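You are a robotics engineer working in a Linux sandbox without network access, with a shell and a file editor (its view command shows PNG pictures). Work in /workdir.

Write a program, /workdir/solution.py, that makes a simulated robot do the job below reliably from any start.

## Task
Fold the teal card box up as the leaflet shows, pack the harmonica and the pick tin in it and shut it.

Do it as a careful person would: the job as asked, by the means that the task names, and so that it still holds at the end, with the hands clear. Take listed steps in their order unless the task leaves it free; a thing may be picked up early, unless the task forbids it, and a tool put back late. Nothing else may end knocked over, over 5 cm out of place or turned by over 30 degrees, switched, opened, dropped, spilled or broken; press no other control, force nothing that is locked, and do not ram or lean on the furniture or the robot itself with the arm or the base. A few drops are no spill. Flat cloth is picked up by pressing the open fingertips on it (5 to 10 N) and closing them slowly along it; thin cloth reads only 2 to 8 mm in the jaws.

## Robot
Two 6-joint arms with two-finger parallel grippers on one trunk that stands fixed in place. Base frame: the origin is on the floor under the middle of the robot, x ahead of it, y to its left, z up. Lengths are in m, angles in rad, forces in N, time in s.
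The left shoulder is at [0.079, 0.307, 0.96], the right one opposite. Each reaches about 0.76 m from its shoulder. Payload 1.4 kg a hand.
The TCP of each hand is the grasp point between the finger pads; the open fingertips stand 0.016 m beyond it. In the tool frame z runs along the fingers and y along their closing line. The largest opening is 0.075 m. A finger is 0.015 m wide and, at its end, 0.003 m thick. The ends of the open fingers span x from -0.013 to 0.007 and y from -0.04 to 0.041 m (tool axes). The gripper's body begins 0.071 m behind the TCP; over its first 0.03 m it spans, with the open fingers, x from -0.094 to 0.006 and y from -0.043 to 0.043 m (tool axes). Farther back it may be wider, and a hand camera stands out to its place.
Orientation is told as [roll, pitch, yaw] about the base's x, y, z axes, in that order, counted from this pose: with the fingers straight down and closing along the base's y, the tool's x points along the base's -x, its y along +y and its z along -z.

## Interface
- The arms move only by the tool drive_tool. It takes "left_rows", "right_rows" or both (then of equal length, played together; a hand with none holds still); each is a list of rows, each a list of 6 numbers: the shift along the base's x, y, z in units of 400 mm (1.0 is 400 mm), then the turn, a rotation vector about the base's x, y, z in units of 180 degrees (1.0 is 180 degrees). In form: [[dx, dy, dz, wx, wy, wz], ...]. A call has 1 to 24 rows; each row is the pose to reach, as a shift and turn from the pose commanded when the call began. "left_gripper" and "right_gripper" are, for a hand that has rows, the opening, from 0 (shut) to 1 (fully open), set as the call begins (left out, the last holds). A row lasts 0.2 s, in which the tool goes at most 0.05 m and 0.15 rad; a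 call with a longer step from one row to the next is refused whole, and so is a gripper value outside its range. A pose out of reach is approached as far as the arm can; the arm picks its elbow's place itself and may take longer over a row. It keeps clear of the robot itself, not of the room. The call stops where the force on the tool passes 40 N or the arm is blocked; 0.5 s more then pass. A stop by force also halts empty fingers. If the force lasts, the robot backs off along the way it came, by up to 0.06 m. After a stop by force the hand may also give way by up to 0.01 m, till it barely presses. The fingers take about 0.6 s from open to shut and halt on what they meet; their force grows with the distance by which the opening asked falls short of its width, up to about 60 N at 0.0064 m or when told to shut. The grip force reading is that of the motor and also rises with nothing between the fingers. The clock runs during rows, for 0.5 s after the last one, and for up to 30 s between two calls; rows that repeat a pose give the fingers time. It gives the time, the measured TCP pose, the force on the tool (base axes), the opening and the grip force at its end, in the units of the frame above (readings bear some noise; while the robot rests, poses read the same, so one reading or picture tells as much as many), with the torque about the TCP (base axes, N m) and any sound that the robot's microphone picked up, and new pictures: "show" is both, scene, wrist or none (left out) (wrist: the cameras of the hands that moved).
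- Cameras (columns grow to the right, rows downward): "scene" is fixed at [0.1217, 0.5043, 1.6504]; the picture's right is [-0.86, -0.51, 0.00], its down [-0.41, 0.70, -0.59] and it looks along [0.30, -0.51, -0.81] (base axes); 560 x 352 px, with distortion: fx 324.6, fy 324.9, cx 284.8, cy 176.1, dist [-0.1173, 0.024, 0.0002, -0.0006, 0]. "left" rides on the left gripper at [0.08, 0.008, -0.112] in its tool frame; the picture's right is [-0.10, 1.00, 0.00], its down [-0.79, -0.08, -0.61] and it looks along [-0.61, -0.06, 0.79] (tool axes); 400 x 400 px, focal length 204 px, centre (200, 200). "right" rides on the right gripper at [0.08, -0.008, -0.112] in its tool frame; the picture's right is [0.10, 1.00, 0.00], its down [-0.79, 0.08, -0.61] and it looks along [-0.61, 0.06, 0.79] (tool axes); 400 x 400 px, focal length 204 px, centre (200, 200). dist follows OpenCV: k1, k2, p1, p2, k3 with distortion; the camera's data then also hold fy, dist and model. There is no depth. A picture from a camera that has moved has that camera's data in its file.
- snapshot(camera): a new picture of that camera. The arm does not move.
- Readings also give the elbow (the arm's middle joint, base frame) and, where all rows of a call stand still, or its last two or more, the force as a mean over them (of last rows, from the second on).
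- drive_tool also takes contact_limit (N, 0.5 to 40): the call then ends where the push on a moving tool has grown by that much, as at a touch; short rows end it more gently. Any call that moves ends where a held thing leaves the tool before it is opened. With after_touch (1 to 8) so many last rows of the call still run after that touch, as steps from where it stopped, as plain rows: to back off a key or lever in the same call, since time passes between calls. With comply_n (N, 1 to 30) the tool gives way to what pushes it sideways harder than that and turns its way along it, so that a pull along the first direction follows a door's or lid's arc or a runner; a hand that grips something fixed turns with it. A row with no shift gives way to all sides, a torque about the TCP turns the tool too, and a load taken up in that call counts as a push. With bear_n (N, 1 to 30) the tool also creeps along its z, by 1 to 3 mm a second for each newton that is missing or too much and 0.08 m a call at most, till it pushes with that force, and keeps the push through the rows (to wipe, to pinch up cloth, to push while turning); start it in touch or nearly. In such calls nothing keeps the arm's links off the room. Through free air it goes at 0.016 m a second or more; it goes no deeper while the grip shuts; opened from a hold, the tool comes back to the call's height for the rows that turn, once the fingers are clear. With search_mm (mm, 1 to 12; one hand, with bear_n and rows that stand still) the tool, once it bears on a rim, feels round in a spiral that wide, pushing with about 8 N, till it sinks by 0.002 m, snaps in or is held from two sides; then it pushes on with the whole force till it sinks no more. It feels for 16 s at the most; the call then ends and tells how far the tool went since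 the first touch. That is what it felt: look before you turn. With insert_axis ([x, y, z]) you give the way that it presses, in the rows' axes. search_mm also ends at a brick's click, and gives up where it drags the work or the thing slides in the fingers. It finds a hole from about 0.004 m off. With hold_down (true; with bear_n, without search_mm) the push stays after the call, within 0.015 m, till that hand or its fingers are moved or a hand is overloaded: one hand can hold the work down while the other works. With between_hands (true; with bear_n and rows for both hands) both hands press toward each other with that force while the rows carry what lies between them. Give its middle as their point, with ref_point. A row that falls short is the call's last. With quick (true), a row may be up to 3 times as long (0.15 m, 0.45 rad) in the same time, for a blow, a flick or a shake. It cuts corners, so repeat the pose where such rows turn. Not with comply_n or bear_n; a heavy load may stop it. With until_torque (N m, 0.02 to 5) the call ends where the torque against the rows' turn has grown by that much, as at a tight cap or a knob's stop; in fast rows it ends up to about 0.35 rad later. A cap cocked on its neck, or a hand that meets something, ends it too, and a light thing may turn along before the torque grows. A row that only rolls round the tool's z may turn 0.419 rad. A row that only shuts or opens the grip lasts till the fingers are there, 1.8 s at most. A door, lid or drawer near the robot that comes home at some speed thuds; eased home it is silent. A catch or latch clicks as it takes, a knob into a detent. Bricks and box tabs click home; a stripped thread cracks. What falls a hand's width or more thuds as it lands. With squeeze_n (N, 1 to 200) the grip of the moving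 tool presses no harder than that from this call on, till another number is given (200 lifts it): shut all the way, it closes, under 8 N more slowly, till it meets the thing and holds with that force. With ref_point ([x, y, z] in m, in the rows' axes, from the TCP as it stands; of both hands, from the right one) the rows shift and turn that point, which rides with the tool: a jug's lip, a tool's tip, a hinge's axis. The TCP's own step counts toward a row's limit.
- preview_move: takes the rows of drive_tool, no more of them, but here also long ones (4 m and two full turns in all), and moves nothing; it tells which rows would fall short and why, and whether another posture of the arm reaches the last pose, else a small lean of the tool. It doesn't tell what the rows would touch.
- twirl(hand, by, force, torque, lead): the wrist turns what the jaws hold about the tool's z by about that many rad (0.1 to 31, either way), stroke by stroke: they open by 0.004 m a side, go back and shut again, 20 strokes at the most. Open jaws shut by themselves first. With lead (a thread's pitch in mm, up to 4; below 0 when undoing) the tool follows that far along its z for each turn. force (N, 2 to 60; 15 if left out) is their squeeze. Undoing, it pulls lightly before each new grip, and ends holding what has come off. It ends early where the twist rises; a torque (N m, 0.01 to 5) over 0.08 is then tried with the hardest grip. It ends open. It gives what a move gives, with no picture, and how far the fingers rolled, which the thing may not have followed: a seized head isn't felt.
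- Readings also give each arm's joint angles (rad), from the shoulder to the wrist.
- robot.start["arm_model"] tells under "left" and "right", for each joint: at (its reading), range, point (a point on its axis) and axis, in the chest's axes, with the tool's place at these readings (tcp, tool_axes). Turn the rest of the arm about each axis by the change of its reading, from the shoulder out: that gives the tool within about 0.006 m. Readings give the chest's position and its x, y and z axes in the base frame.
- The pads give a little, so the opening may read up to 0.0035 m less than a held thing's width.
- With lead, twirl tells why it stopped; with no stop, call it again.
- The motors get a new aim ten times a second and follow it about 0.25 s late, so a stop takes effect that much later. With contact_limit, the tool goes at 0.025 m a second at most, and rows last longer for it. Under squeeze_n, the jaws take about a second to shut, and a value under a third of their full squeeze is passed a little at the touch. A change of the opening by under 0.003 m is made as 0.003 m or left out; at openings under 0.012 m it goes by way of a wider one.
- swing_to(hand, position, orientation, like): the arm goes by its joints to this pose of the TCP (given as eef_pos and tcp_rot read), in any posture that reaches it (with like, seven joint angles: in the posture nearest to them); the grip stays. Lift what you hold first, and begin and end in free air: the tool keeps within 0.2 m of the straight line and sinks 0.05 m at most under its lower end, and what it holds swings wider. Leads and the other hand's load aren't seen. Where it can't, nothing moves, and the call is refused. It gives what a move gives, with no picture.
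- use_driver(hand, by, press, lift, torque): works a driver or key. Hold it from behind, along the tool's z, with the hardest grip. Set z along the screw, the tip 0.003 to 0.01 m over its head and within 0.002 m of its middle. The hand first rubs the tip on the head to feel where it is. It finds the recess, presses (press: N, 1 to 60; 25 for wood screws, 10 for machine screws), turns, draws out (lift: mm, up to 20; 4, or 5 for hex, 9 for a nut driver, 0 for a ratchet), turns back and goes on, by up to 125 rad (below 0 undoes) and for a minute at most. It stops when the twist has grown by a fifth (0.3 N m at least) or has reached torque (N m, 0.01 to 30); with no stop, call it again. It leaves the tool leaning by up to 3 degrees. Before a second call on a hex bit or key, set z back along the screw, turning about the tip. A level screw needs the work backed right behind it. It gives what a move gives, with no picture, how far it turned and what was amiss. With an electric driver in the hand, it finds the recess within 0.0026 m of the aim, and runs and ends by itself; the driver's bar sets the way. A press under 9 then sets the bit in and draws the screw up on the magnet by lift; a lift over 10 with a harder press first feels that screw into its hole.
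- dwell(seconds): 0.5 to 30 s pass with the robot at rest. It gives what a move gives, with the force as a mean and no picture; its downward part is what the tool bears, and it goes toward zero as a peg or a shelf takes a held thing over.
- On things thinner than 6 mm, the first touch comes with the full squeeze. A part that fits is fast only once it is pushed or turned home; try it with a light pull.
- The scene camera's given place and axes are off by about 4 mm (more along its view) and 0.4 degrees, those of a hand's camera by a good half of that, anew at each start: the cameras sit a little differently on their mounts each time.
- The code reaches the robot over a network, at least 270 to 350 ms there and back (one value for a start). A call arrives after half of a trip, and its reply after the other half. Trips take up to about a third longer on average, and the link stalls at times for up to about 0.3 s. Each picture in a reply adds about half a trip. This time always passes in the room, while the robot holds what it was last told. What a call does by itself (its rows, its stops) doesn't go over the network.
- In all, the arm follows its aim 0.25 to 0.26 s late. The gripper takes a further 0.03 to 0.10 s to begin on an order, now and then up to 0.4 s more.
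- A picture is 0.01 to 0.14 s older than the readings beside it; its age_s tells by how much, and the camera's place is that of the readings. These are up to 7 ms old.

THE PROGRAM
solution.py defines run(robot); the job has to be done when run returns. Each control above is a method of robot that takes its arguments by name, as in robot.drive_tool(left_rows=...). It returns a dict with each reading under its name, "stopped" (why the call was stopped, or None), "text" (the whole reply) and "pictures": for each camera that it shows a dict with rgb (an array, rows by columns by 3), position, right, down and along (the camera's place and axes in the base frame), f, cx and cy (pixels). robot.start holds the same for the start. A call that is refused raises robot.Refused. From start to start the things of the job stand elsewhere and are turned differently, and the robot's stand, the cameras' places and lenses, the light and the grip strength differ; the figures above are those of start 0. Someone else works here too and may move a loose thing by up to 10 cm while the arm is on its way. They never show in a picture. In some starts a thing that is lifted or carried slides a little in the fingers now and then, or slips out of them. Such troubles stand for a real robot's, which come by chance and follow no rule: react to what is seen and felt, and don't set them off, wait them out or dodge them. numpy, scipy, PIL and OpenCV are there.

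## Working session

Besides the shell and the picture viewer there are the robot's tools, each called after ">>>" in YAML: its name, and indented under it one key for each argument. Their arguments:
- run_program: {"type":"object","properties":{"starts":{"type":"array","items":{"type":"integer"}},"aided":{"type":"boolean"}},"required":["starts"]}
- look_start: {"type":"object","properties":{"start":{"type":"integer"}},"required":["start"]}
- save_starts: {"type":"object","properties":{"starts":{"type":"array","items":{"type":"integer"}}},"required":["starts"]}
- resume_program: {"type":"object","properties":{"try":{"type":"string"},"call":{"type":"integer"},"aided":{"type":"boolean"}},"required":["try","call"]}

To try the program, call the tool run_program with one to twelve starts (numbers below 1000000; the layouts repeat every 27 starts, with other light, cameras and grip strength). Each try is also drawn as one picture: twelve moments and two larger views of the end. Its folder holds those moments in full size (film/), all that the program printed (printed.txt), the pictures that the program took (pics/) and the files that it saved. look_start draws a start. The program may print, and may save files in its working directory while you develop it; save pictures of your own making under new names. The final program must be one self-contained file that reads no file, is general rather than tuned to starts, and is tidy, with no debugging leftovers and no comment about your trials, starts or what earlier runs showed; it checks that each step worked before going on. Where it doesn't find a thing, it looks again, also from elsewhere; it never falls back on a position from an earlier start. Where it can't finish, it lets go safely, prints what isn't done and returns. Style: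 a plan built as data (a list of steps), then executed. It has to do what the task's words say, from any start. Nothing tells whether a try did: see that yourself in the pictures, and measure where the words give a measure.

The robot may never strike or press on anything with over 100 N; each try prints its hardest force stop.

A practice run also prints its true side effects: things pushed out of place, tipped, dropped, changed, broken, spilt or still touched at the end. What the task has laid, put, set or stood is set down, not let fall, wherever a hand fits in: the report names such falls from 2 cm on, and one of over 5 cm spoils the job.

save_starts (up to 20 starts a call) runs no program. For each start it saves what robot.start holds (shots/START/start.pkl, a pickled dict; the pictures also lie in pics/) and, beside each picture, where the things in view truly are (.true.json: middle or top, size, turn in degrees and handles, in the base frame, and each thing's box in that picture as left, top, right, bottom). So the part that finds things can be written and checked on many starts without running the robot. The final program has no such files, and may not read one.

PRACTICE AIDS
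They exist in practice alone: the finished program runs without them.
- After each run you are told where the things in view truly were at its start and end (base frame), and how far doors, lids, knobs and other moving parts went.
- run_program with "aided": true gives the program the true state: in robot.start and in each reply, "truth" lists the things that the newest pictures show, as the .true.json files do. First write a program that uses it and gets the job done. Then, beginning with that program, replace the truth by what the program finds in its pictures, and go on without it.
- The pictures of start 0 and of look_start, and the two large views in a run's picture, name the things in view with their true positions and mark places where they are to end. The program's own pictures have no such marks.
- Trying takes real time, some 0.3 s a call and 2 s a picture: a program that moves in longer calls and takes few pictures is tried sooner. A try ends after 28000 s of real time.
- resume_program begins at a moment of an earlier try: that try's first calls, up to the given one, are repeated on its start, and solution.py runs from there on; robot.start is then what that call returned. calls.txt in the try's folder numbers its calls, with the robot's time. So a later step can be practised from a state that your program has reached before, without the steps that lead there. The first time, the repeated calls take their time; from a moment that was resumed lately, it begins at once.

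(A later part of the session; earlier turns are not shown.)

```bash
cd /workdir; for s in 0 6 13 16; do echo "#### $s"; sed -n '/== .* roll the front/,$p' runs/068_start$s/log.txt | grep -v '!!' | cut -c1-135 | head -$([ $s = 0 ] && echo 20 || echo 42); done
```

```text
#### 0
== [148] roll the front wall over and lock it (real 371s)
#149 282s l -30,21,-1 aim -26,20,0 f 0,0,-18 w0.0 | r 18,-169,95 aim 16,-168,95 f 0,0,0 w0.0 | 
#150 285s r 13,-74,91 aim 16,-72,89 f 0,1,0 w0.0 | 
#151 287s r 13,-78,89 aim 16,-75,88 f 0,0,0 w54.2 | 
#152 288s r 18,-89,82 aim 16,-84,86 f 0,0,0 w54.2 | 
#153 293s r 18,-17,63 aim 16,-14,50 f 0,0,-4 w54.2 | 
#154 296s l -131,-30,108 aim -130,-30,110 f 0,0,0 w0.0 | 
#155 298s r 18,-17,60 aim 16,-14,41 f 0,0,-7 w51.2 | 
#156 299s r 17,-18,59 aim 16,-17,32 f 0,0,-8 w44.6 | 
#157 300s r 17,-18,58 aim 16,-23,23 f 0,0,-8 w37.2 | 
#158 302s r 16,-18,57 aim 16,-29,17 f 0,0,-6 w30.1 | 
#159 303s r 14,-17,57 aim 16,-38,13 f 0,0,-4 w21.4 | 
#160 305s r 10,-18,57 aim 16,-45,11 f 0,0,-3 w13.9 | 
#161 308s l -68,-26,47 aim -62,-25,48 f 0,0,-10 w0.0 | 
#162 309s l -69,-27,45 aim -62,-25,48 f 0,0,-20 w0.0 | 
#163 311s r 18,-25,48 aim 9,-25,56 f 0,0,-3 w60.1 | 
#164 313s l -62,-28,89 aim -62,-25,90 f 0,0,0 w0.0 | r 13,-24,87 aim 9,-25,90 f 0,0,0 w60.1 | 
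#165 316s l -140,10,128 aim -140,10,130 f 0,0,0 w0.0 | r 139,10,129 aim 140,10,130 f 0,0,0 w1.9 | 
   TRUE (494,-169,-119.0) rs=80 ls=83 rfe=83 lfe=84 rbe=84 lbe=83 fw=51 wt=36 iw=4 tilt 11 
   err (-84.0,166.0,29.0) rs+10 ls+7 fw+39 wt+54 iw+86 [0.0s] 
#### 6
== [160] roll the front wall over and lock it (real 401s)
#161 310s l -29,21,-0 aim -26,20,0 f 0,0,-18 w0.0 | r 17,-167,95 aim 16,-168,95 f 0,0,0 w0.0 | 
#162 314s r 16,-74,89 aim 16,-72,89 f 0,1,0 w0.0 | 
#163 315s r 15,-79,88 aim 16,-75,88 f 0,0,0 w54.0 | 
#164 317s r 20,-88,81 aim 16,-84,86 f 0,0,0 w54.0 | 
#165 321s r 21,-23,59 aim 16,-14,50 f 0,0,-4 w53.6 | 
#166 325s l -129,-30,108 aim -130,-30,110 f 0,0,0 w0.0 | 
#167 326s r 21,-24,56 aim 16,-14,41 f 0,0,-7 w50.4 | 
#168 328s r 21,-24,55 aim 16,-17,32 f 0,0,-8 w44.8 | 
#169 329s r 20,-25,53 aim 16,-23,23 f 0,0,-8 w36.4 | 
#170 331s r 19,-26,53 aim 16,-29,17 f 0,0,-6 w29.2 | 
#171 332s r 15,-24,53 aim 16,-38,13 f 0,0,-4 w21.2 | 
#172 334s r 12,-26,53 aim 16,-45,11 f 0,0,-3 w13.6 | 
#173 336s l -65,-33,48 aim -62,-33,48 f 0,0,-10 w0.0 | 
#174 338s l -66,-33,46 aim -62,-33,48 f 0,0,-20 w0.0 | 
#175 340s r 23,-38,50 aim 11,-33,53 f 0,0,-3 w59.6 | 
#176 341s l -61,-37,88 aim -62,-33,90 f 0,0,0 w0.0 | r 14,-33,87 aim 11,-33,90 f 0,0,0 w59.6 | 
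#177 344s l -140,10,127 aim -140,10,130 f 0,0,0 w0.0 | r 140,10,131 aim 140,10,130 f 0,0,0 w0.0 | 
   TRUE (440,3,-91.0) rs=79 ls=86 rfe=84 lfe=84 rbe=85 lbe=79 fw=52 wt=50 iw=3  
   err (-30.0,0.0,1.0) rs+11 ls+4 fw+38 wt+40 iw+87 [0.0s] 
== [179] roll the front wall over and lock it (real 443s)
#180 349s l -29,22,-1 aim -26,20,0 f 0,0,-18 w0.0 | r 17,-171,95 aim 16,-168,95 f 0,0,0 w0.0 | 
#181 350s r 18,-84,79 aim 16,-81,80 f 0,0,0 w54.0 | 
#182 354s r 18,-20,49 aim 16,-14,50 f 0,0,-3 w54.0 | 
#183 358s l -128,-30,106 aim -130,-30,110 f 0,0,0 w0.0 | 
#184 359s r 19,-22,34 aim 16,-14,41 f 0,0,-7 w51.2 | 
#185 361s r 23,-24,20 aim 16,-17,32 f 0,0,-8 w45.6 | 
#186 362s r 26,-35,8 aim 16,-23,23 f 0,0,-8 w36.0 |  stopped in row 2 (right hand): the held thing left the tool; the commanded pose is
#187 364s l -130,-31,108 aim -130,-30,110 f 0,0,0 w0.0 | r 27,-36,6 aim 16,-23,23 f 0,0,-8 w36.0 | 
#188 365s r 27,-41,5 aim 16,-29,17 f 0,0,-6 w29.6 | 
#189 366s r 25,-45,6 aim 16,-38,13 f 0,0,-4 w22.4 | 
#190 368s r 23,-48,6 aim 16,-45,11 f 0,0,-3 w13.2 |  stopped in row 3 (right hand): the held thing left the tool; the commanded pose is
#191 369s l -130,-31,108 aim -130,-30,110 f 0,0,0 w0.0 | r 23,-48,6 aim 16,-45,11 f 0,0,-3 w12.8 | 
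#192 372s l -68,-54,49 aim -62,-55,48 f 0,0,-10 w0.0 | 
#193 373s l -69,-55,47 aim -62,-55,48 f 0,0,-20 w0.0 | 
#194 375s r 26,-68,7 aim 23,-55,6 f 0,0,-3 w59.2 | 
#195 377s l -62,-56,87 aim -62,-55,90 f 0,0,0 w0.0 | r 24,-56,87 aim 23,-55,90 f 0,0,0 w59.6 | 
#196 380s l -140,7,127 aim -140,8,130 f 0,0,0 w0.0 | r 140,11,131 aim 140,12,130 f 0,0,0 w0.0 | 
   TRUE (440,0,-92.0) rs=88 ls=88 rfe=90 lfe=90 rbe=84 lbe=79 fw=90 wt=70 iw=105  
   err (0.0,3.0,1.0) rfe-6 lfe-6 wt+20 iw-15 [0.0s] 
== [198] roll the front wall over and lock it (real 484s)
#199 384s l -29,21,-1 aim -26,20,0 f 0,0,-18 w0.0 | r 18,-170,94 aim 16,-168,95 f 0,0,0 w0.0 | 
#### 13
== [174] roll the front wall over and lock it (real 437s)
#175 345s l -28,17,-3 aim -26,20,0 f 0,0,-18 w0.0 | r 18,-170,93 aim 16,-168,95 f 0,0,0 w0.0 | 
#176 348s r 12,-77,92 aim 16,-72,89 f 0,1,0 w0.0 | 
#177 350s r 12,-77,91 aim 16,-75,88 f 0,0,0 w54.2 | 
#178 351s r 15,-89,83 aim 16,-84,86 f 0,0,0 w54.2 | 
#179 356s r 16,-33,60 aim 16,-14,50 f 0,0,-4 w53.6 | 
#180 360s l -130,-31,107 aim -130,-30,110 f 0,0,0 w0.0 | 
#181 361s r 16,-32,57 aim 16,-14,41 f 0,0,-7 w50.5 | 
#182 363s r 15,-33,54 aim 16,-17,32 f 0,0,-8 w44.9 | 
#183 364s r 14,-34,53 aim 16,-23,23 f 0,0,-8 w37.4 | 
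#184 366s r 14,-34,52 aim 16,-29,17 f 0,0,-6 w29.9 | 
#185 367s r 13,-36,52 aim 16,-38,13 f 0,0,-4 w21.2 | 
#186 369s r 10,-37,52 aim 16,-45,11 f 0,0,-3 w13.9 | 
#187 371s l -67,-44,45 aim -62,-44,48 f 0,0,-10 w0.0 | 
#188 373s l -68,-45,42 aim -62,-44,48 f 0,0,-20 w0.0 | 
#189 375s r 17,-51,49 aim 10,-44,52 f 0,0,-3 w60.3 | 
#190 376s l -61,-46,89 aim -62,-44,90 f 0,0,0 w0.0 | r 12,-45,86 aim 10,-44,90 f 0,0,0 w60.3 | 
#191 379s l -106,-13,112 aim -140,10,130 f 0,0,0 w0.0 | r 79,-16,110 aim 140,10,130 f 0,0,0 w0.0 |  stopped in row 6 (right hand): the 
#192 381s l -139,9,125 aim -140,10,130 f 0,0,0 w0.0 | r 138,10,131 aim 140,10,130 f 0,0,0 w0.0 | 
   TRUE (462,-45,-96.0) rs=83 ls=80 rfe=84 lfe=84 rbe=78 lbe=68 fw=53 wt=42 iw=6  
   err (-52.0,44.0,6.0) rs+7 ls+10 fw+37 wt+48 iw+84 [0.0s] 
== [194] roll the front wall over and lock it (real 480s)
#195 386s l -30,20,-4 aim -26,20,0 f 0,0,-18 w0.0 | r 18,-168,95 aim 16,-168,95 f 0,0,0 w0.0 | 
#196 388s r 18,-84,82 aim 16,-83,81 f 0,0,0 w54.2 | 
#197 391s r 17,-17,48 aim 16,-14,50 f -0,0,-4 w54.2 | 
#198 395s l -130,-31,108 aim -130,-30,110 f 0,0,0 w0.0 | 
#199 396s r 22,-24,29 aim 16,-14,41 f 0,0,-7 w51.3 | 
#200 399s r 27,-32,14 aim 16,-17,32 f 0,0,-8 w45.2 |  stopped in row 3 (right hand): the held thing left the tool; the commanded pose i
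#201 400s l -130,-31,108 aim -130,-30,110 f 0,0,0 w0.0 | r 29,-36,12 aim 16,-17,32 f 0,0,-8 w45.2 | 
#202 403s r 32,-41,7 aim 16,-23,23 f 0,0,-8 w36.5 |  stopped in row 3 (right hand): the held thing left the tool; the commanded pose is
#203 404s l -130,-31,108 aim -130,-30,110 f 0,0,0 w0.0 | r 32,-42,5 aim 16,-23,23 f 0,0,-8 w36.5 | 
#204 405s r 31,-45,6 aim 16,-29,17 f 0,0,-6 w31.3 |  stopped in row 2 (right hand): the held thing left the tool; the commanded pose is
#205 407s l -130,-30,110 aim -130,-30,110 f 0,0,0 w0.0 | r 30,-45,5 aim 16,-29,17 f 0,0,-6 w29.6 | 
#206 408s r 26,-47,6 aim 16,-38,13 f 0,0,-4 w22.0 | 
#207 411s r 25,-49,6 aim 16,-45,11 f 0,0,-3 w13.3 |  stopped in row 3 (right hand): the held thing left the tool; the commanded pose is
#208 412s l -130,-30,110 aim -130,-30,110 f 0,0,0 w0.0 | r 24,-50,6 aim 16,-45,11 f 0,0,-3 w13.3 | 
#209 414s l -68,-57,46 aim -62,-57,48 f 0,0,-10 w0.0 | 
#210 416s l -68,-58,43 aim -62,-57,48 f 0,0,-20 w0.0 | 
#211 418s r 26,-70,7 aim 23,-57,6 f 0,0,-3 w59.4 | 
#212 420s l -63,-55,88 aim -62,-57,90 f 0,0,0 w0.0 | r 23,-59,88 aim 23,-57,90 f 0,0,0 w59.7 | 
#213 422s l -141,-4,126 aim -140,-5,130 f 0,0,0 w0.0 | r 136,23,131 aim 138,25,130 f 0,0,0 w0.0 | 
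   TRUE (472,-52,-97.0) rs=88 ls=88 rfe=90 lfe=90 rbe=78 lbe=68 fw=90 wt=70 iw=106  
#### 16
== [230] roll the front wall over and lock it (real 481s)
#231 381s l -29,21,5 aim -26,20,0 f 0,0,-18 w0.0 | r 18,-169,94 aim 16,-168,95 f 0,0,0 w0.0 | 
#232 384s r 15,-75,89 aim 16,-72,89 f 0,1,0 w0.0 | 
#233 386s r 14,-78,89 aim 16,-75,88 f 0,0,0 w53.8 | 
#234 387s r 18,-88,81 aim 16,-84,86 f 0,0,0 w53.8 | 
#235 392s r 20,-22,59 aim 16,-14,50 f 0,0,-4 w53.6 | 
#236 396s l -130,-30,108 aim -130,-30,110 f 0,0,0 w0.0 | 
#237 397s r 21,-22,46 aim 16,-14,41 f 0,0,-7 w50.6 | 
#238 398s r 19,-24,45 aim 16,-17,32 f 0,0,-8 w44.2 | 
#239 400s r 18,-25,44 aim 16,-23,23 f 0,0,-8 w37.0 | 
#240 401s r 17,-26,44 aim 16,-29,17 f 0,0,-6 w32.0 | 
#241 403s r 14,-32,44 aim 16,-38,13 f 0,0,-4 w23.8 | 
#242 406s r 6,-30,42 aim 16,-45,11 f 0,0,-3 w12.6 |  stopped in row 3 (right hand): the held thing left the tool; the commanded pose is
#243 407s l -130,-30,108 aim -130,-30,110 f 0,0,0 w0.0 | r 6,-32,37 aim 16,-45,11 f 0,0,-3 w12.6 | 
#244 409s l -66,-37,49 aim -62,-39,48 f 0,0,-10 w0.0 | 
#245 411s l -68,-37,47 aim -62,-39,48 f 0,0,-20 w0.0 | 
#246 412s r 12,-45,26 aim 6,-39,37 f 0,0,-3 w60.2 | 
#247 414s l -62,-40,88 aim -62,-39,90 f 0,0,0 w0.0 | r 12,-42,81 aim 6,-39,90 f 0,0,0 w60.0 | 
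#248 417s l -140,11,128 aim -140,10,130 f 0,0,0 w0.0 | r 141,6,126 aim 140,10,130 f 0,0,0 w0.0 | 
   TRUE (424,14,-91.0) rs=84 ls=85 rfe=83 lfe=84 rbe=84 lbe=83 fw=52 wt=55 iw=36  
   err (-14.0,-10.0,1.0) rs+6 ls+5 fw+38 wt+35 iw+54 [0.0s] 
== [250] roll the front wall over and lock it (real 522s)
#251 422s l -30,23,5 aim -26,20,0 f 0,0,-18 w0.0 | r 21,-172,89 aim 16,-168,95 f 0,0,0 w0.0 | 
#252 423s r 22,-62,65 aim 16,-58,70 f 0,0,0 w54.2 | 
#253 427s r 22,-24,41 aim 16,-14,50 f 0,0,-3 w54.2 | 
#254 431s l -131,-30,108 aim -130,-30,110 f 0,0,0 w0.0 | 
#255 432s r 29,-30,18 aim 16,-14,41 f 0,0,-7 w51.4 | 
#256 434s r 34,-38,5 aim 16,-17,32 f 0,0,-8 w43.8 | 
#257 435s r 33,-40,7 aim 16,-23,23 f 0,0,-8 w37.2 |  stopped in row 2 (right hand): the held thing left the tool; the commanded pose is
#258 436s l -131,-31,108 aim -130,-30,110 f 0,0,0 w0.0 | r 33,-41,5 aim 16,-23,23 f 0,0,-8 w37.2 | 
#259 438s r 31,-42,7 aim 16,-29,17 f 0,0,-6 w31.2 |  stopped in row 3 (right hand): the held thing left the tool; the commanded pose is
#260 439s l -130,-31,108 aim -130,-30,110 f 0,0,0 w0.0 | r 31,-43,5 aim 16,-29,17 f 0,0,-6 w29.8 | 
#261 441s r 30,-47,6 aim 16,-38,13 f 0,0,-4 w22.0 | 
#262 442s r 24,-48,7 aim 16,-45,11 f 0,0,-3 w12.4 |  stopped in row 3 (right hand): the held thing left the tool; the commanded pose is
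#263 443s l -130,-31,109 aim -130,-30,110 f 0,0,0 w0.0 | r 24,-49,6 aim 16,-45,11 f 0,0,-3 w12.4 | 
#264 446s l -66,-54,51 aim -62,-56,48 f 0,0,-10 w0.0 | 
#265 448s l -67,-53,49 aim -62,-56,48 f 0,0,-20 w0.0 | 
#266 449s r 26,-73,7 aim 24,-56,6 f 0,0,-3 w59.6 | 
#267 451s l -62,-57,88 aim -62,-56,90 f 0,0,0 w0.0 | r 21,-60,87 aim 24,-56,90 f 0,0,0 w60.0 | 
#268 454s l -140,7,127 aim -140,8,130 f 0,0,0 w0.0 | r 138,11,130 aim 140,12,130 f 0,0,0 w0.0 | 
   TRUE (421,17,-92.0) rs=88 ls=88 rfe=90 lfe=90 rbe=83 lbe=83 fw=90 wt=70 iw=106  
   err (3.0,-3.0,1.0) rfe-7 lfe-6 wt+20 iw-16 [0.0s] 
```

```bash
cd /workdir; wc -l v/*.py; cat v/mk; cat v/p1_arms.py
```

```text
  130 v/dev.py
   34 v/off.py
  298 v/p1_arms.py
   94 v/p2_card.py
  206 v/p3_sight.py
  160 v/p4_job.py
  526 v/p5_steps.py
   57 v/p6_plan.py
   11 v/pm.py
    6 v/t1.py
    8 v/t2.py
   37 v/t3.py
 1567 total
#!/bin/bash
cd /workdir; cat v/p[1-6]_*.py v/dev.py > solution.py; [ -f v/exp.py ] && cat v/exp.py >> solution.py; echo "CFG.update($1)" >> solution.py; python3 -m py_compile solution.py
"""Folds the teal card box as its leaflet shows, packs the harmonica and the pick tin, and shuts it.

The box frame has its origin on the table under the middle of the box's base, X toward its right
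side and Y toward its lid. The steps give their ways in that frame, in mm, degrees and N. All else
is in the robot's base frame, in m and rad.
"""
import re
from collections import namedtuple
from contextlib import suppress
from functools import partial

import cv2
import numpy as np
from scipy.ndimage import map_coordinates
from scipy.optimize import least_squares
from scipy.spatial.transform import Rotation

TABLE = 0.75
HANDS = ('left', 'right')
SIDE = {'left': -1, 'right': 1}
OTHER = {'left': 'right', 'right': 'left'}


class Hitch(Exception):
    """A step could not be carried through."""


# ---------------------------------------------------------------- geometry

def vec(values):
    return np.array(values, float)


def norm(v):
    return np.linalg.norm(v, axis=-1)


def unit(v):
    v = vec(v)
    return v / (norm(v)[..., None] + 1e-12)


def cos_sin(degrees):
    return np.cos(np.radians(degrees)), np.sin(np.radians(degrees))


def wrap(angle, period=360):
    return (angle + period / 2) % period - period / 2


def turn(rotation_vector):
    return cv2.Rodrigues(vec(rotation_vector))[0]


def turn_of(rot):
    return Rotation.from_matrix(rot).as_rotvec()


def rot_x(degrees):
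    return turn([np.radians(degrees), 0, 0])


def rot_y(degrees):
    return turn([0, np.radians(degrees), 0])


def rot_z(degrees):
    return turn([0, 0, np.radians(degrees)])


def leaning(toward, degrees):
    """The turn that tips the vertical toward a level direction."""
    return turn(unit([-toward[1], toward[0], 0]) * np.radians(degrees))


# ---------------------------------------------------------------- arms

JOINTS = [0, 1, 3, 4, 5, 6]
STIFFNESS = vec([80, 75, 75, 10.5, 10.3, 10.3])  # N m per rad
EASY_POSTURE = vec([0, 0.3, 1.6, 1.2, 1.57, 0])
LEAST_ELBOW_BEND = 0.72
MAX_OPENING = 0.075
DOWN = np.diag([-1.0, 1, -1])
TIP = vec([-0.002, 0, 0.016])
NO_FORCE = np.zeros(3)

# `spot`, a point in the tool's axes, is to be at `point` and to push with `force`.
Pose = namedtuple('Pose', 'point rot force spot', defaults=(NO_FORCE, TIP))


def fingertip(opening):
    """The tip of one finger at an opening from 0 to 1, whose sign picks the finger."""
    return TIP + [0, opening * MAX_OPENING / 2, 0]


def about(pose, spot):
    """The same pose, told by another spot of the tool."""
    return pose._replace(point=pose.point + pose.rot @ (spot - pose.spot), spot=spot)


def between(a, b, share):
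    a = about(a, b.spot)
    rot = turn(turn_of(b.rot @ a.rot.T) * share) @ a.rot
    return Pose(a.point + (b.point - a.point) * share, rot, a.force + (b.force - a.force) * share, b.spot)


def rows_needed(a, b, step, turn_step):
    push = norm(b.force - a.force)
    shift = max(norm(about(a, spot).point - about(b, spot).point) for spot in (b.spot, np.zeros(3)))
    angle = norm(turn_of(b.rot @ a.rot.T))
    return max(1, int(np.ceil(max((shift + push * 0.004) / step, (angle + push * 0.02) / turn_step))))


def read_pose(reading, hand):
    rot = Rotation.from_euler('xyz', reading[hand + '_tcp_rot']).as_matrix() @ DOWN
    return Pose(vec(reading[hand + '_eef_pos']), rot, spot=np.zeros(3))


def read_joints(reading, hand):
    return vec(reading[hand + '_joint angles'])[JOINTS]


class Arm:
    """One arm's kinematics, and what calibration has found out about it."""

    def __init__(self, model, chest):
        self.at = vec(model['at'])[JOINTS]
        self.low, self.high = (vec(model['range'])[JOINTS] + [0.03, -0.03]).T
        self.low[2] = LEAST_ELBOW_BEND
        self.pivots = vec(model['point'])[JOINTS] + chest
        self.axes = unit(model['axis'])[JOINTS]
        self.tcp = vec(model['tcp']) + chest
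        self.tool = Rotation.from_matrix(vec(model['tool_axes']).T).as_matrix()
        self.offset = np.zeros(6)  # true joint angles less their readings
        self.mount = np.zeros(3)  # the hand camera's true place less the given one

    def forward(self, joints, spot=np.zeros(3)):
        """The place of a spot of the tool, the tool's axes, and their Jacobian."""
        rot, shift, axes, pivots = np.eye(3), np.zeros(3), [], []
        for axis, pivot, angle in zip(self.axes, self.pivots, joints - self.at):
            axes.append(rot @ axis)
            pivots.append(rot @ pivot + shift)
            local = turn(axis * angle)
            rot, shift = rot @ local, shift + rot @ (pivot - local @ pivot)
        point = rot @ (self.tcp + self.tool @ spot) + shift
        return point, rot @ self.tool, np.r_[np.cross(axes, point - vec(pivots)).T, vec(axes).T]

    def solve(self, pose, joints=EASY_POSTURE):
        """Joint readings for a true pose, and by how much they miss it. The turn gives way first."""
        weight = vec([1, 1, 1, 0.04, 0.04, 0.04])
        for _ in range(80):
            point, rot, jacobian = self.forward(joints + self.offset, pose.spot)
            error = np.r_[pose.point - point, turn_of(pose.rot @ rot.T)] * weight
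            jacobian *= weight[:, None]
            for _ in range(3):
                step = np.linalg.solve(jacobian.T @ jacobian + 1e-5 * np.eye(6), jacobian.T @ error)
                blocked = ((joints <= self.low) & (step < 0)) | ((joints >= self.high) & (step > 0))
                if not blocked.any():
                    break
                jacobian[:, blocked] = 0
            if abs(step).max() < 2e-4:
                break
            joints = np.clip(joints + step * min(1, 0.25 / abs(step).max()), self.low, self.high)
        return joints, norm(error)

    def commands(self, poses, joints):
        """The TCP poses to command for true poses: they lead the soft joints by the force wanted."""
        result = []
        for pose in poses:
            joints, _ = self.solve(pose, np.clip(joints, self.low, self.high))
            lead = self.forward(joints, pose.spot)[2][:3].T @ pose.force / STIFFNESS
            point, rot, _ = self.forward(np.clip(joints + lead, self.low, self.high))
            result.append(Pose(point, rot, spot=np.zeros(3)))
        return result

    def correction(self, joints, offset):
        """The turn and shift from where the hand is read to where it is."""
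        (point, rot, _), (true_point, true_rot, _) = self.forward(joints), self.forward(joints + offset)
        change = true_rot @ rot.T
        return change, true_point - change @ point


class Hands:
    """Moves both hands along ways given by true poses."""

    def __init__(self, robot):
        self.robot, self.reading = robot, robot.start
        chest = vec(robot.start['chest position'])
        self.arm = {hand: Arm(robot.start['arm_model'][hand], chest) for hand in HANDS}
        self.command = {hand: read_pose(self.reading, hand) for hand in HANDS}
        self.aim = dict(self.command)
        self.adrift = set(HANDS)  # hands whose commanded pose is not known exactly
        self.clicks = 0

    def call(self, control, **arguments):
        self.reading = {**self.reading, **getattr(self.robot, control)(**arguments)}
        self.clicks += sum(line.count('click') for line in self.reading['text'].split('\n') if 'heard' in line)
        return self.reading

    def width(self, hand):
        return self.reading[hand + '_width']

    def true_pose(self, hand, spot=TIP):
        arm, pose = self.arm[hand], read_pose(self.reading, hand)
        change, shift = arm.correction(read_joints(self.reading, hand), arm.offset)
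        return about(pose._replace(point=change @ pose.point + shift, rot=change @ pose.rot), spot)

    def swing(self, hand, pose):
        """Goes to a pose through free air; tells whether the robot would."""
        command, = self.arm[hand].commands([pose], EASY_POSTURE)
        angles = Rotation.from_matrix(command.rot @ DOWN).as_euler('xyz')
        try:
            self.call('swing_to', hand=hand, position=command.point.tolist(), orientation=angles.tolist())
        except self.robot.Refused:
            return False
        self.command[hand], self.aim[hand] = command, pose
        self.adrift.discard(hand)
        if self.reading['stopped']:
            self.lose_track()
        return not self.reading['stopped']

    def lose_track(self, hands=HANDS):
        self.command.update({hand: read_pose(self.reading, hand) for hand in hands})

    def move(self, ways, grips=None, step=0.03, hold=0, carrying=False):
        """Takes each hand straight from pose to pose of its way, the hands keeping pace."""
        rows = {hand: [] for hand in ways}
        for index in range(max(map(len, ways.values()))):
            goals = {hand: way[min(index, len(way) - 1)] for hand, way in ways.items()}
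            count = max(rows_needed(self.aim[hand], goal, step, 0.135) for hand, goal in goals.items())
            for hand, goal in goals.items():
                rows[hand] += [between(self.aim[hand], goal, (k + 1) / count) for k in range(count)]
            self.aim.update(goals)
        rows = {hand: poses + poses[-1:] * hold for hand, poses in rows.items()}
        rest = self.drive(rows, grips or {})
        if rest and not carrying:
            rest = self.drive({hand: rows.get(hand, [self.aim[hand]] * rest)[-rest:] for hand in HANDS}, grips or {})
        if rest:
            self.aim = {hand: self.true_pose(hand) for hand in HANDS}
            raise Hitch(self.reading['stopped'] or 'a hand could not get there')

    def drive(self, rows, grips):
        """Sends rows of true poses; returns how many of them a stop has left undone."""
        commands = {hand: self.arm[hand].commands(poses, read_joints(self.reading, hand))
                    for hand, poses in rows.items()}
        total = len(next(iter(rows.values())))
        queue, last = [], dict(self.command)
        for index in range(total):
            count = max(rows_needed(last[hand], commands[hand][index], 0.049, 0.148) for hand in rows)
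            for k in range(count):
                queue.append((index, {hand: between(last[hand], commands[hand][index], (k + 1) / count)
                                      for hand in rows}))
            last = queue[-1][1]
        for first in range(0, len(queue), 23):
            batch = queue[first:first + 23]
            arguments = {hand + '_gripper': float(opening) for hand, opening in grips.items()}
            for hand in rows:
                start = self.command[hand]
                arguments[hand + '_rows'] = [
                    np.r_[(row[hand].point - start.point) / 0.4, turn_of(row[hand].rot @ start.rot.T) / np.pi].tolist()
                    for _, row in batch]
            reply = self.call('drive_tool', **arguments)
            self.command.update(batch[-1][1])
            short = 'hand out of reach' in reply['text']
            if reply['stopped'] or short:
                self.lose_track(HANDS if reply['stopped'] else rows)
                self.adrift.update(rows if short else ())
                row = re.search(r'(?:stopped in|the arm can:) row (\d+)', reply['text'])
                return total - batch[min(int(row[1]), len(batch)) - 1 if row else 0][0]
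        return 0

    def grip(self, grips, hold=3):
        self.move({hand: [self.aim[hand]] for hand in grips}, grips, hold=hold)

    def steer(self, directions, most=10, beyond=np.inf):
        """Pushes harder or softer along directions until the hands are level with their aims."""
        for _ in range(4):
            ways = {}
            for hand, direction in directions.items():
                aim = self.aim[hand]
                short = (aim.point - self.true_pose(hand, aim.spot).point) @ direction
                if not -beyond < short < 0.0012:
                    along = direction @ self.arm[hand].forward(read_joints(self.reading, hand), aim.spot)[2][:3]
                    force = aim.force + direction * 0.9 * short / (along @ (along / STIFFNESS))
                    ways[hand] = [aim._replace(force=force * min(1, most / norm(force)))]
            if not ways:
                break
            self.move(ways, hold=1)

    def settle(self, *hands):
        """Lets the next move start from where the fingertips have got to."""
        for hand in hands:
            self.aim[hand] = about(self.aim[hand], TIP)._replace(point=self.true_pose(hand).point)

    def risen(self, hand, height=0.08):
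        """The way that eases a hand's push and takes it straight up."""
        pose = about(self.aim[hand], TIP)._replace(force=NO_FORCE)
        return [pose, pose._replace(point=np.r_[pose.point[:2], max(pose.point[2], TABLE + height)])]
```

```bash
cd /workdir; cat v/p2_card.py v/p3_sight.py
```

```text
# ---------------------------------------------------------------- the card box

THICKNESS = 0.0016
Panel = namedtuple('Panel', 'parent crease axis outline')


def mirrored(outline):
    return [(-x, y) for x, y in outline[::-1]]


def across(half):
    return half + mirrored(half)


SIDE_WALL = [(86.5, -53.3), (134, -53.3), (134, 53.3), (86.5, 53.3)]
FRONT_EAR = [(89, -53.3), (89, -111.6), (122.3, -111.6), (132.2, -92), (132.2, -53.3)]
BACK_EAR = [(89, 53.3), (131.8, 53.3), (131.8, 87.4), (122.1, 106.5), (89, 106.5)]
WING = [(82, 108), (90, 110), (99.5, 117.9), (109.4, 130.7), (120.8, 151.8), (120.8, 184.2), (82, 200.2)]
PANELS = {
    'base': Panel(None, (0, 0), (1, 0), across([(86.5, -56.5), (86.5, 56.7)])),
    'right side': Panel('base', (86.5, 0), (0, -1), SIDE_WALL),
    'left side': Panel('base', (-86.5, 0), (0, 1), mirrored(SIDE_WALL)),
    'right front ear': Panel('right side', (110, -53.3), (-1, 0), FRONT_EAR),
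    'left front ear': Panel('left side', (-110, -53.3), (-1, 0), mirrored(FRONT_EAR)),
    'right back ear': Panel('right side', (110, 53.3), (1, 0), BACK_EAR),
    'left back ear': Panel('left side', (-110, 53.3), (1, 0), mirrored(BACK_EAR)),
    'front wall': Panel('base', (0, -56.5), (-1, 0), across([(87, -103.8), (87, -56.5)])),
    'wall top': Panel('front wall', (0, -103.8), (-1, 0), across([(84.5, -110.5), (84.5, -103.8)])),
    'inner wall': Panel('wall top', (0, -110.5), (-1, 0), across([(81.5, -155.5), (84.4, -110.5)])),
    'back wall': Panel('base', (0, 56.7), (1, 0), across([(87, 56.7), (87, 103.6)])),
    'lid': Panel('back wall', (0, 103.6), (1, 0), across([(83, 103.6), (83, 206.8)])),
    'lid flap': Panel('lid', (0, 206.8), (1, 0), across([(77.3, 206.8), (65.6, 245.2)])),
    'right lid wing': Panel('lid', (82, 155), (0, -1), WING),
    'left lid wing': Panel('lid', (-82, 155), (0, 1), mirrored(WING)),
}
NAMES = list(PANELS)
BLANK_MIDDLE = vec([0, 0.044, 0])

# The box's state is a vector: x, y, yaw, and then the angle of each panel's crease.
SLOT = {name: 2 + index for index, name in enumerate(NAMES) if index}


def flat_blank(x, y, yaw):
    return np.r_[x, y, yaw, np.zeros(len(SLOT))]


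def panel_frames(state):
    """The turn and shift of each panel from its place in the flat blank."""
    rots, shifts = [turn([0, 0, state[2]])], [vec([state[0], state[1], TABLE + THICKNESS / 2])]
    for name in NAMES[1:]:
        panel = PANELS[name]
        parent, crease = NAMES.index(panel.parent), vec([*panel.crease, 0]) / 1000
        local = turn(vec([*panel.axis, 0]) * state[SLOT[name]])
        rots.append(rots[parent] @ local)
        shifts.append(shifts[parent] + rots[parent] @ (crease - local @ crease))
    return vec(rots), vec(shifts)


def placed(frames, points, owners):
    return np.einsum('nij,nj->ni', frames[0][owners], points) + frames[1][owners]


def sample_edges():
    """Points along all panels' outlines, their outward normals, their panels, and the panels' bounds."""
    points, normals, owners, bounds = [], [], [], []
    for index, name in enumerate(NAMES):
        outline, lines = vec(PANELS[name].outline) / 1000, []
        for a, b in zip(outline, np.roll(outline, -1, 0)):
            normal = unit([b[1] - a[1], a[0] - b[0]])
            lines.append([*normal, normal @ a])
            for x, y in np.linspace(a, b, max(1, int(norm(b - a) / 0.004)) + 2)[1:-1]:
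                if name == 'inner wall' and normal[1] < -0.99:
                    y = -0.1574 if 0.032 < abs(x) < 0.064 else -0.1544  # the two tabs
                points.append([x, y, 0])
                normals.append([*normal, 0])
                owners.append(index)
        bounds.append(vec(lines))
    return vec(points), vec(normals), np.array(owners), bounds


EDGE, EDGE_NORMAL, EDGE_OWNER, BOUNDS = sample_edges()


def cast(frames, origin, rays):
    """The distance along each ray to each panel, infinite where it misses."""
    distances = np.full((len(rays), len(NAMES)), np.inf)
    for index, (rot, shift, bounds) in enumerate(zip(*frames, BOUNDS)):
        start, local = (origin - shift) @ rot, rays @ rot
        length = -start[2] / np.where(abs(local[:, 2]) < 1e-9, 1e-9, local[:, 2])
        inside = ((start[:2] + local[:, :2] * length[:, None]) @ bounds[:, :2].T < bounds[:, 2] + 3e-4).all(1)
        distances[inside & (length > 0), index] = length[inside & (length > 0)]
    return distances


# ---------------------------------------------------------------- pictures

def cuboid(xs, ys, zs):
    return vec([(x, y, z) for x in xs for y in ys for z in zs]) / 1000


def hand_hulls(width):
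    """Convex pieces that cover a gripper, in its tool axes."""
    half = width * 500
    hulls = [cuboid((-90, 6), (-41, 41), (-71, -100)), cuboid((-75, -12), (-31, 31), (-105, -250))]
    for sign in (1, -1):
        cuts = [cuboid((back, 6), (sign * half, sign * (half + thick)), (z,))
                for back, thick, z in ((-10, 3, 16), (-24, 9, -15), (-45, 21, -48), (-85, 23, -71))]
        hulls += [np.r_[a, b] for a, b in zip(cuts, cuts[1:])]
        hulls.append(cuboid((-85, 6), (0, sign * (half + 23)), (-71, -80)))
    return hulls


CAMERA_HULLS = [cuboid((68, 92), (-20, 20), (-124, -100)),
                np.r_[cuboid((70, 78), (-12, 12), (-118, -110)), cuboid((-14, -12), (-5, 5), (-140, -130))]]
Camera = namedtuple('Camera', 'place axes')


def sample(image, pixels):
    return map_coordinates(image, [pixels[..., 1] - 0.5, pixels[..., 0] - 0.5], order=1, cval=np.nan)


class View:
    """A picture, where it was taken from, and which of its pixels the robot hides."""

    def __init__(self, name, picture, reading):
        self.name, self.picture, self.reading = name, picture, reading
        axes = np.c_[picture['right'], picture['down'], picture['along']]
        self.given = self.camera = Camera(vec(picture['position']), Rotation.from_matrix(axes).as_matrix())
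        self.rgb = rgb = picture['rgb'].astype('f4')
        teal = (rgb[..., 1:].mean(-1) - rgb[..., 0]) / (rgb.mean(-1) + 20)
        self.teal = cv2.GaussianBlur(teal, (0, 0), 0.6)
        self.light = cv2.GaussianBlur(np.log(rgb[..., 1:].mean(-1) + 8), (0, 0), 0.6)
        self.hidden = np.maximum(*[self.arm_mask(hand) for hand in HANDS]).astype('f4')

    def arm_mask(self, hand):
        pose, own = read_pose(self.reading, hand), hand == self.name
        hulls = hand_hulls(self.reading[hand + '_width']) + ([] if own else CAMERA_HULLS)
        hulls = [hull @ pose.rot.T + pose.point for hull in hulls]
        if not own:
            joints = [pose.point + pose.rot @ [-0.044, 0, -0.24], vec(self.reading[hand + '_elbow']),
                      vec([0.07, -0.3 * SIDE[hand], 0.93])]
            link = cuboid(*[(-45, 45)] * 3)
            hulls += [np.r_[a + link, b + link] for a, b in zip(joints, joints[1:])]
        mask = np.zeros(self.teal.shape, 'u1')
        for hull in hulls:
            depth = (hull - self.given.place) @ self.given.axes[:, 2] - 0.01
            front, behind = hull[depth >= 0], hull[depth < 0]
            share = depth[depth >= 0, None] / (depth[depth >= 0, None] - depth[depth < 0])
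            cut = front[:, None] + (behind - front[:, None]) * share[..., None]
            if len(front):
                pixels = np.clip(self.project(np.r_[front, cut.reshape(-1, 3)], self.given), -8000, 8000)
                cv2.fillConvexPoly(mask, cv2.convexHull(np.round(pixels).astype(np.int32)), 1)
        margin = 9 if own else 5 if self.name == 'scene' else 19
        return cv2.dilate(mask, np.ones((margin, margin), 'u1'))

    def project(self, points, camera=None):
        camera, picture = camera or self.camera, self.picture
        local = (points - camera.place) @ camera.axes
        plane = local[..., :2] / np.maximum(local[..., 2:], 1e-3)
        if 'dist' in picture:
            k1, k2, _, _, k3 = picture['dist']
            square = np.minimum((plane ** 2).sum(-1, keepdims=True), 2)
            plane = plane * (1 + k1 * square + k2 * square ** 2 + k3 * square ** 3)
        return plane * [picture['f'], picture.get('fy', picture['f'])] + [picture['cx'], picture['cy']]

    def at(self, image, pixels):
        """An image's values at pixels; NaN outside it and where the robot is in the way."""
        return np.where(sample(self.hidden, pixels) == 0, sample(image, pixels), np.nan)

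    def nudged(self, change):
        """The camera shifted by change[:3] and turned by change[3:], a hand's about its fingertips."""
        place, axes = self.camera
        centre, rot = place + axes[:, 2] * self.lever(), turn(change[3:])
        return Camera(centre + rot @ (place - centre) + change[:3], rot @ axes)

    def lever(self):
        return 0 if self.name == 'scene' else 0.14


# ---------------------------------------------------------------- finding the box

TEAL = 0.2
Edges = namedtuple('Edges', 'points owners pixels normals against_card')


def search(views, state, span, turns):
    """The state with the box shifted and turned to where the views show the most of it as teal."""
    grid, rim = 0.005, 56
    inner = (EDGE - 0.004 * EDGE_NORMAL)[::3]
    points = placed(panel_frames(np.r_[0, 0, 0, state[3:]]), inner, EDGE_OWNER[::3])
    levels = np.round((points[:, 2] - TABLE) / 0.008).astype(int)
    reach = int(span / grid)
    cells = np.mgrid[-reach - rim:reach + rim + 1, -reach - rim:reach + rim + 1].transpose(1, 2, 0)
    maps = {}
    for level in set(levels):
        plane = np.dstack([state[:2] + cells * grid, np.full(cells.shape[:2], TABLE + level * 0.008)])
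        maps[level] = sum(np.nan_to_num(np.clip((view.at(view.teal, view.project(plane)) - TEAL) * 12, -1.5, 1))
                          for view in views).astype('f4')
    best, size = (-np.inf, state), 2 * reach + 1
    for yaw in state[2] + np.radians(turns):
        corners = np.round(points @ turn([0, 0, yaw])[:2].T / grid).astype(int) + rim
        score = sum(maps[level][i:i + size, j:j + size] for level, (i, j) in zip(levels, corners))
        if score.max() > best[0]:
            shift = (vec(np.unravel_index(score.argmax(), score.shape)) - reach) * grid
            best = score.max(), np.r_[state[:2] + shift, yaw, state[3:]]
    return best[1]


def visible_edges(state, view, camera):
    """The edge samples that should show in a view."""
    frames = rots, _ = panel_frames(state)
    outward, face = np.einsum('nij,nj->ni', rots[EDGE_OWNER], EDGE_NORMAL), rots[EDGE_OWNER, :, 2]
    sight = placed(frames, EDGE, EDGE_OWNER) - camera.place
    distance, rays = norm(sight), unit(sight)
    facing = (rays * face).sum(1)
    local = EDGE - np.outer(np.sign(facing), [0, 0, THICKNESS / 2])
    points, tangent = placed(frames, local, EDGE_OWNER), np.cross(face, outward)
    pixels = view.project(points, camera)
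    normals = unit((view.project(points + tangent / 1000, camera) - pixels)[:, ::-1] * [1, -1])
    normals *= np.sign(((view.project(points + outward / 1000, camera) - pixels) * normals).sum(1))[:, None]
    inside = (pixels > 3).all(1) & (pixels < vec(view.teal.shape[::-1]) - 3).all(1)
    k = np.flatnonzero(inside & (sample(view.hidden, pixels) == 0) & (abs(facing) > 0.12))
    aside = unit(np.cross(tangent[k], rays[k]))
    aside *= np.sign((aside * outward[k]).sum(1))[:, None] / view.picture['f']
    within, near, far = [cast(frames, camera.place, rays[k] + aside * pixel) for pixel in (-1, 1.5, 3)]
    beyond = np.minimum(near, far)
    within[np.arange(len(k)), EDGE_OWNER[k]] = beyond[np.arange(len(k)), EDGE_OWNER[k]] = np.inf
    gap = beyond.min(1) - distance[k]
    flush = (abs((rots[beyond.argmin(1), :, 2] * face[k]).sum(1)) > 0.93) & (gap < 0.012)
    keep = (within.min(1) > distance[k] - 0.0015) & ~flush & (gap > -0.012)
    k = k[keep]
    return Edges(local[k], EDGE_OWNER[k], pixels[k], normals[k], np.isfinite(gap[keep]))


def match(view, edges, reach):
    """How far along its normal each edge sample finds an edge in the picture, and how clearly."""
    steps = np.arange(-reach - 1, reach + 1.01, 0.25)
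    pixels = edges.pixels[:, None] + edges.normals[:, None] * steps[:, None]
    teal, light = view.at(view.teal, pixels), sample(view.light, pixels)
    border = (teal[:, :-8] - teal[:, 8:]) / 0.3 * (teal[:, :-8] > 0.15)
    shade = abs(light[:, :-8] - light[:, 8:]) / 0.25 * (np.minimum(teal[:, :-8], teal[:, 8:]) > TEAL)
    strength = np.nan_to_num(np.where(edges.against_card[:, None], np.fmax(border, shade), border))
    steps = steps[4:-4]
    best = (strength * np.exp(-0.5 * (steps / (1.2 * reach)) ** 2)).argmax(1)
    weight = np.clip((strength[np.arange(len(best)), best] - 0.3) / 0.4, 0, 1) * (best > 0) * (best < len(steps) - 1)
    return steps[best], weight


def best_shift(view, edges, reach):
    """The shift in the picture that lays the box's silhouette best on the teal in it."""
    pixels, normals = edges.pixels[~edges.against_card][::2], edges.normals[~edges.against_card][::2]
    teal = cv2.GaussianBlur(np.clip(view.teal / 0.35, 0, 1), (0, 0), 2)
    shifts = np.mgrid[-reach:reach + 1:2, -reach:reach + 1:2].reshape(2, -1).T[:, None]
    score = np.nansum(view.at(teal, pixels + shifts - 5 * normals) - view.at(teal, pixels + shifts + 5 * normals), 1)
    return shifts[(score * (1 - 0.1 * (norm(shifts[:, 0]) / reach) ** 2)).argmax(), 0]


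Fit = namedtuple('Fit', 'state cameras information seen found')


def fit(views, state, spread, camera_spread, reaches, slide=0):
    """Fits the box's state and the views' cameras to the edges in the pictures.

    The spreads tell how far each may be off. The result counts, for each panel, the edge samples
    that should show and those that were found in place.
    """
    size = len(state)
    prior = np.r_[state, np.zeros(6 * len(views))]
    stiffness = np.r_[spread, np.tile(np.repeat(camera_spread, 3), len(views))] ** -2.0
    guess = prior.copy()
    for reach in reaches:
        parts = []
        nearby = [panel_frames(guess[:size] + change) for change in np.r_[np.zeros((1, size)), np.eye(size) * 1e-5]]
        for index, view in enumerate(views):
            first = size + 6 * index
            change = guess[first:first + 6]
            camera = view.nudged(change)
            edges = visible_edges(guess[:size], view, camera)
            shift = best_shift(view, edges, slide) if slide else np.zeros(2)
            offsets, weights = match(view, edges._replace(pixels=edges.pixels + shift), reach)
            points = [placed(frames, edges.points, edges.owners) for frames in nearby]
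            moved = ([view.project(p, camera) for p in points[1:]]
                     + [view.project(points[0], view.nudged(change + e)) for e in np.eye(6) * 1e-5])
            jacobian = np.zeros((len(offsets), len(guess)))
            jacobian[:, np.r_[:size, first:first + 6]] = ((vec(moved) - edges.pixels) * edges.normals).sum(2).T / 1e-5
            parts.append((offsets + edges.normals @ shift, weights * np.where(edges.against_card, 0.5, 1),
                          jacobian, edges.owners))
        offsets, weights, jacobian, owners = [np.concatenate(part) for part in zip(*parts)]
        step = np.zeros(len(guess))
        for scale in np.geomspace(reach + slide, max(0.6, reach / 5), 7):
            robust = weights / (1 + ((offsets - jacobian @ step) / scale) ** 2) / max(1.5, scale) ** 2
            information = jacobian.T @ (jacobian * robust[:, None]) + np.diag(stiffness)
            step = np.linalg.solve(information, jacobian.T @ (robust * offsets) - (guess - prior) * stiffness)
        guess, slide = guess + step, 0
    in_place = (weights > 0) & (abs(offsets - jacobian @ step) < 1.5)
    cameras = [view.nudged(change) for view, change in zip(views, guess[size:].reshape(-1, 6))]
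    counts = [np.bincount(chosen, minlength=len(NAMES)) for chosen in (owners, owners[in_place])]
    return Fit(guess[:size], cameras, information, *counts)
```

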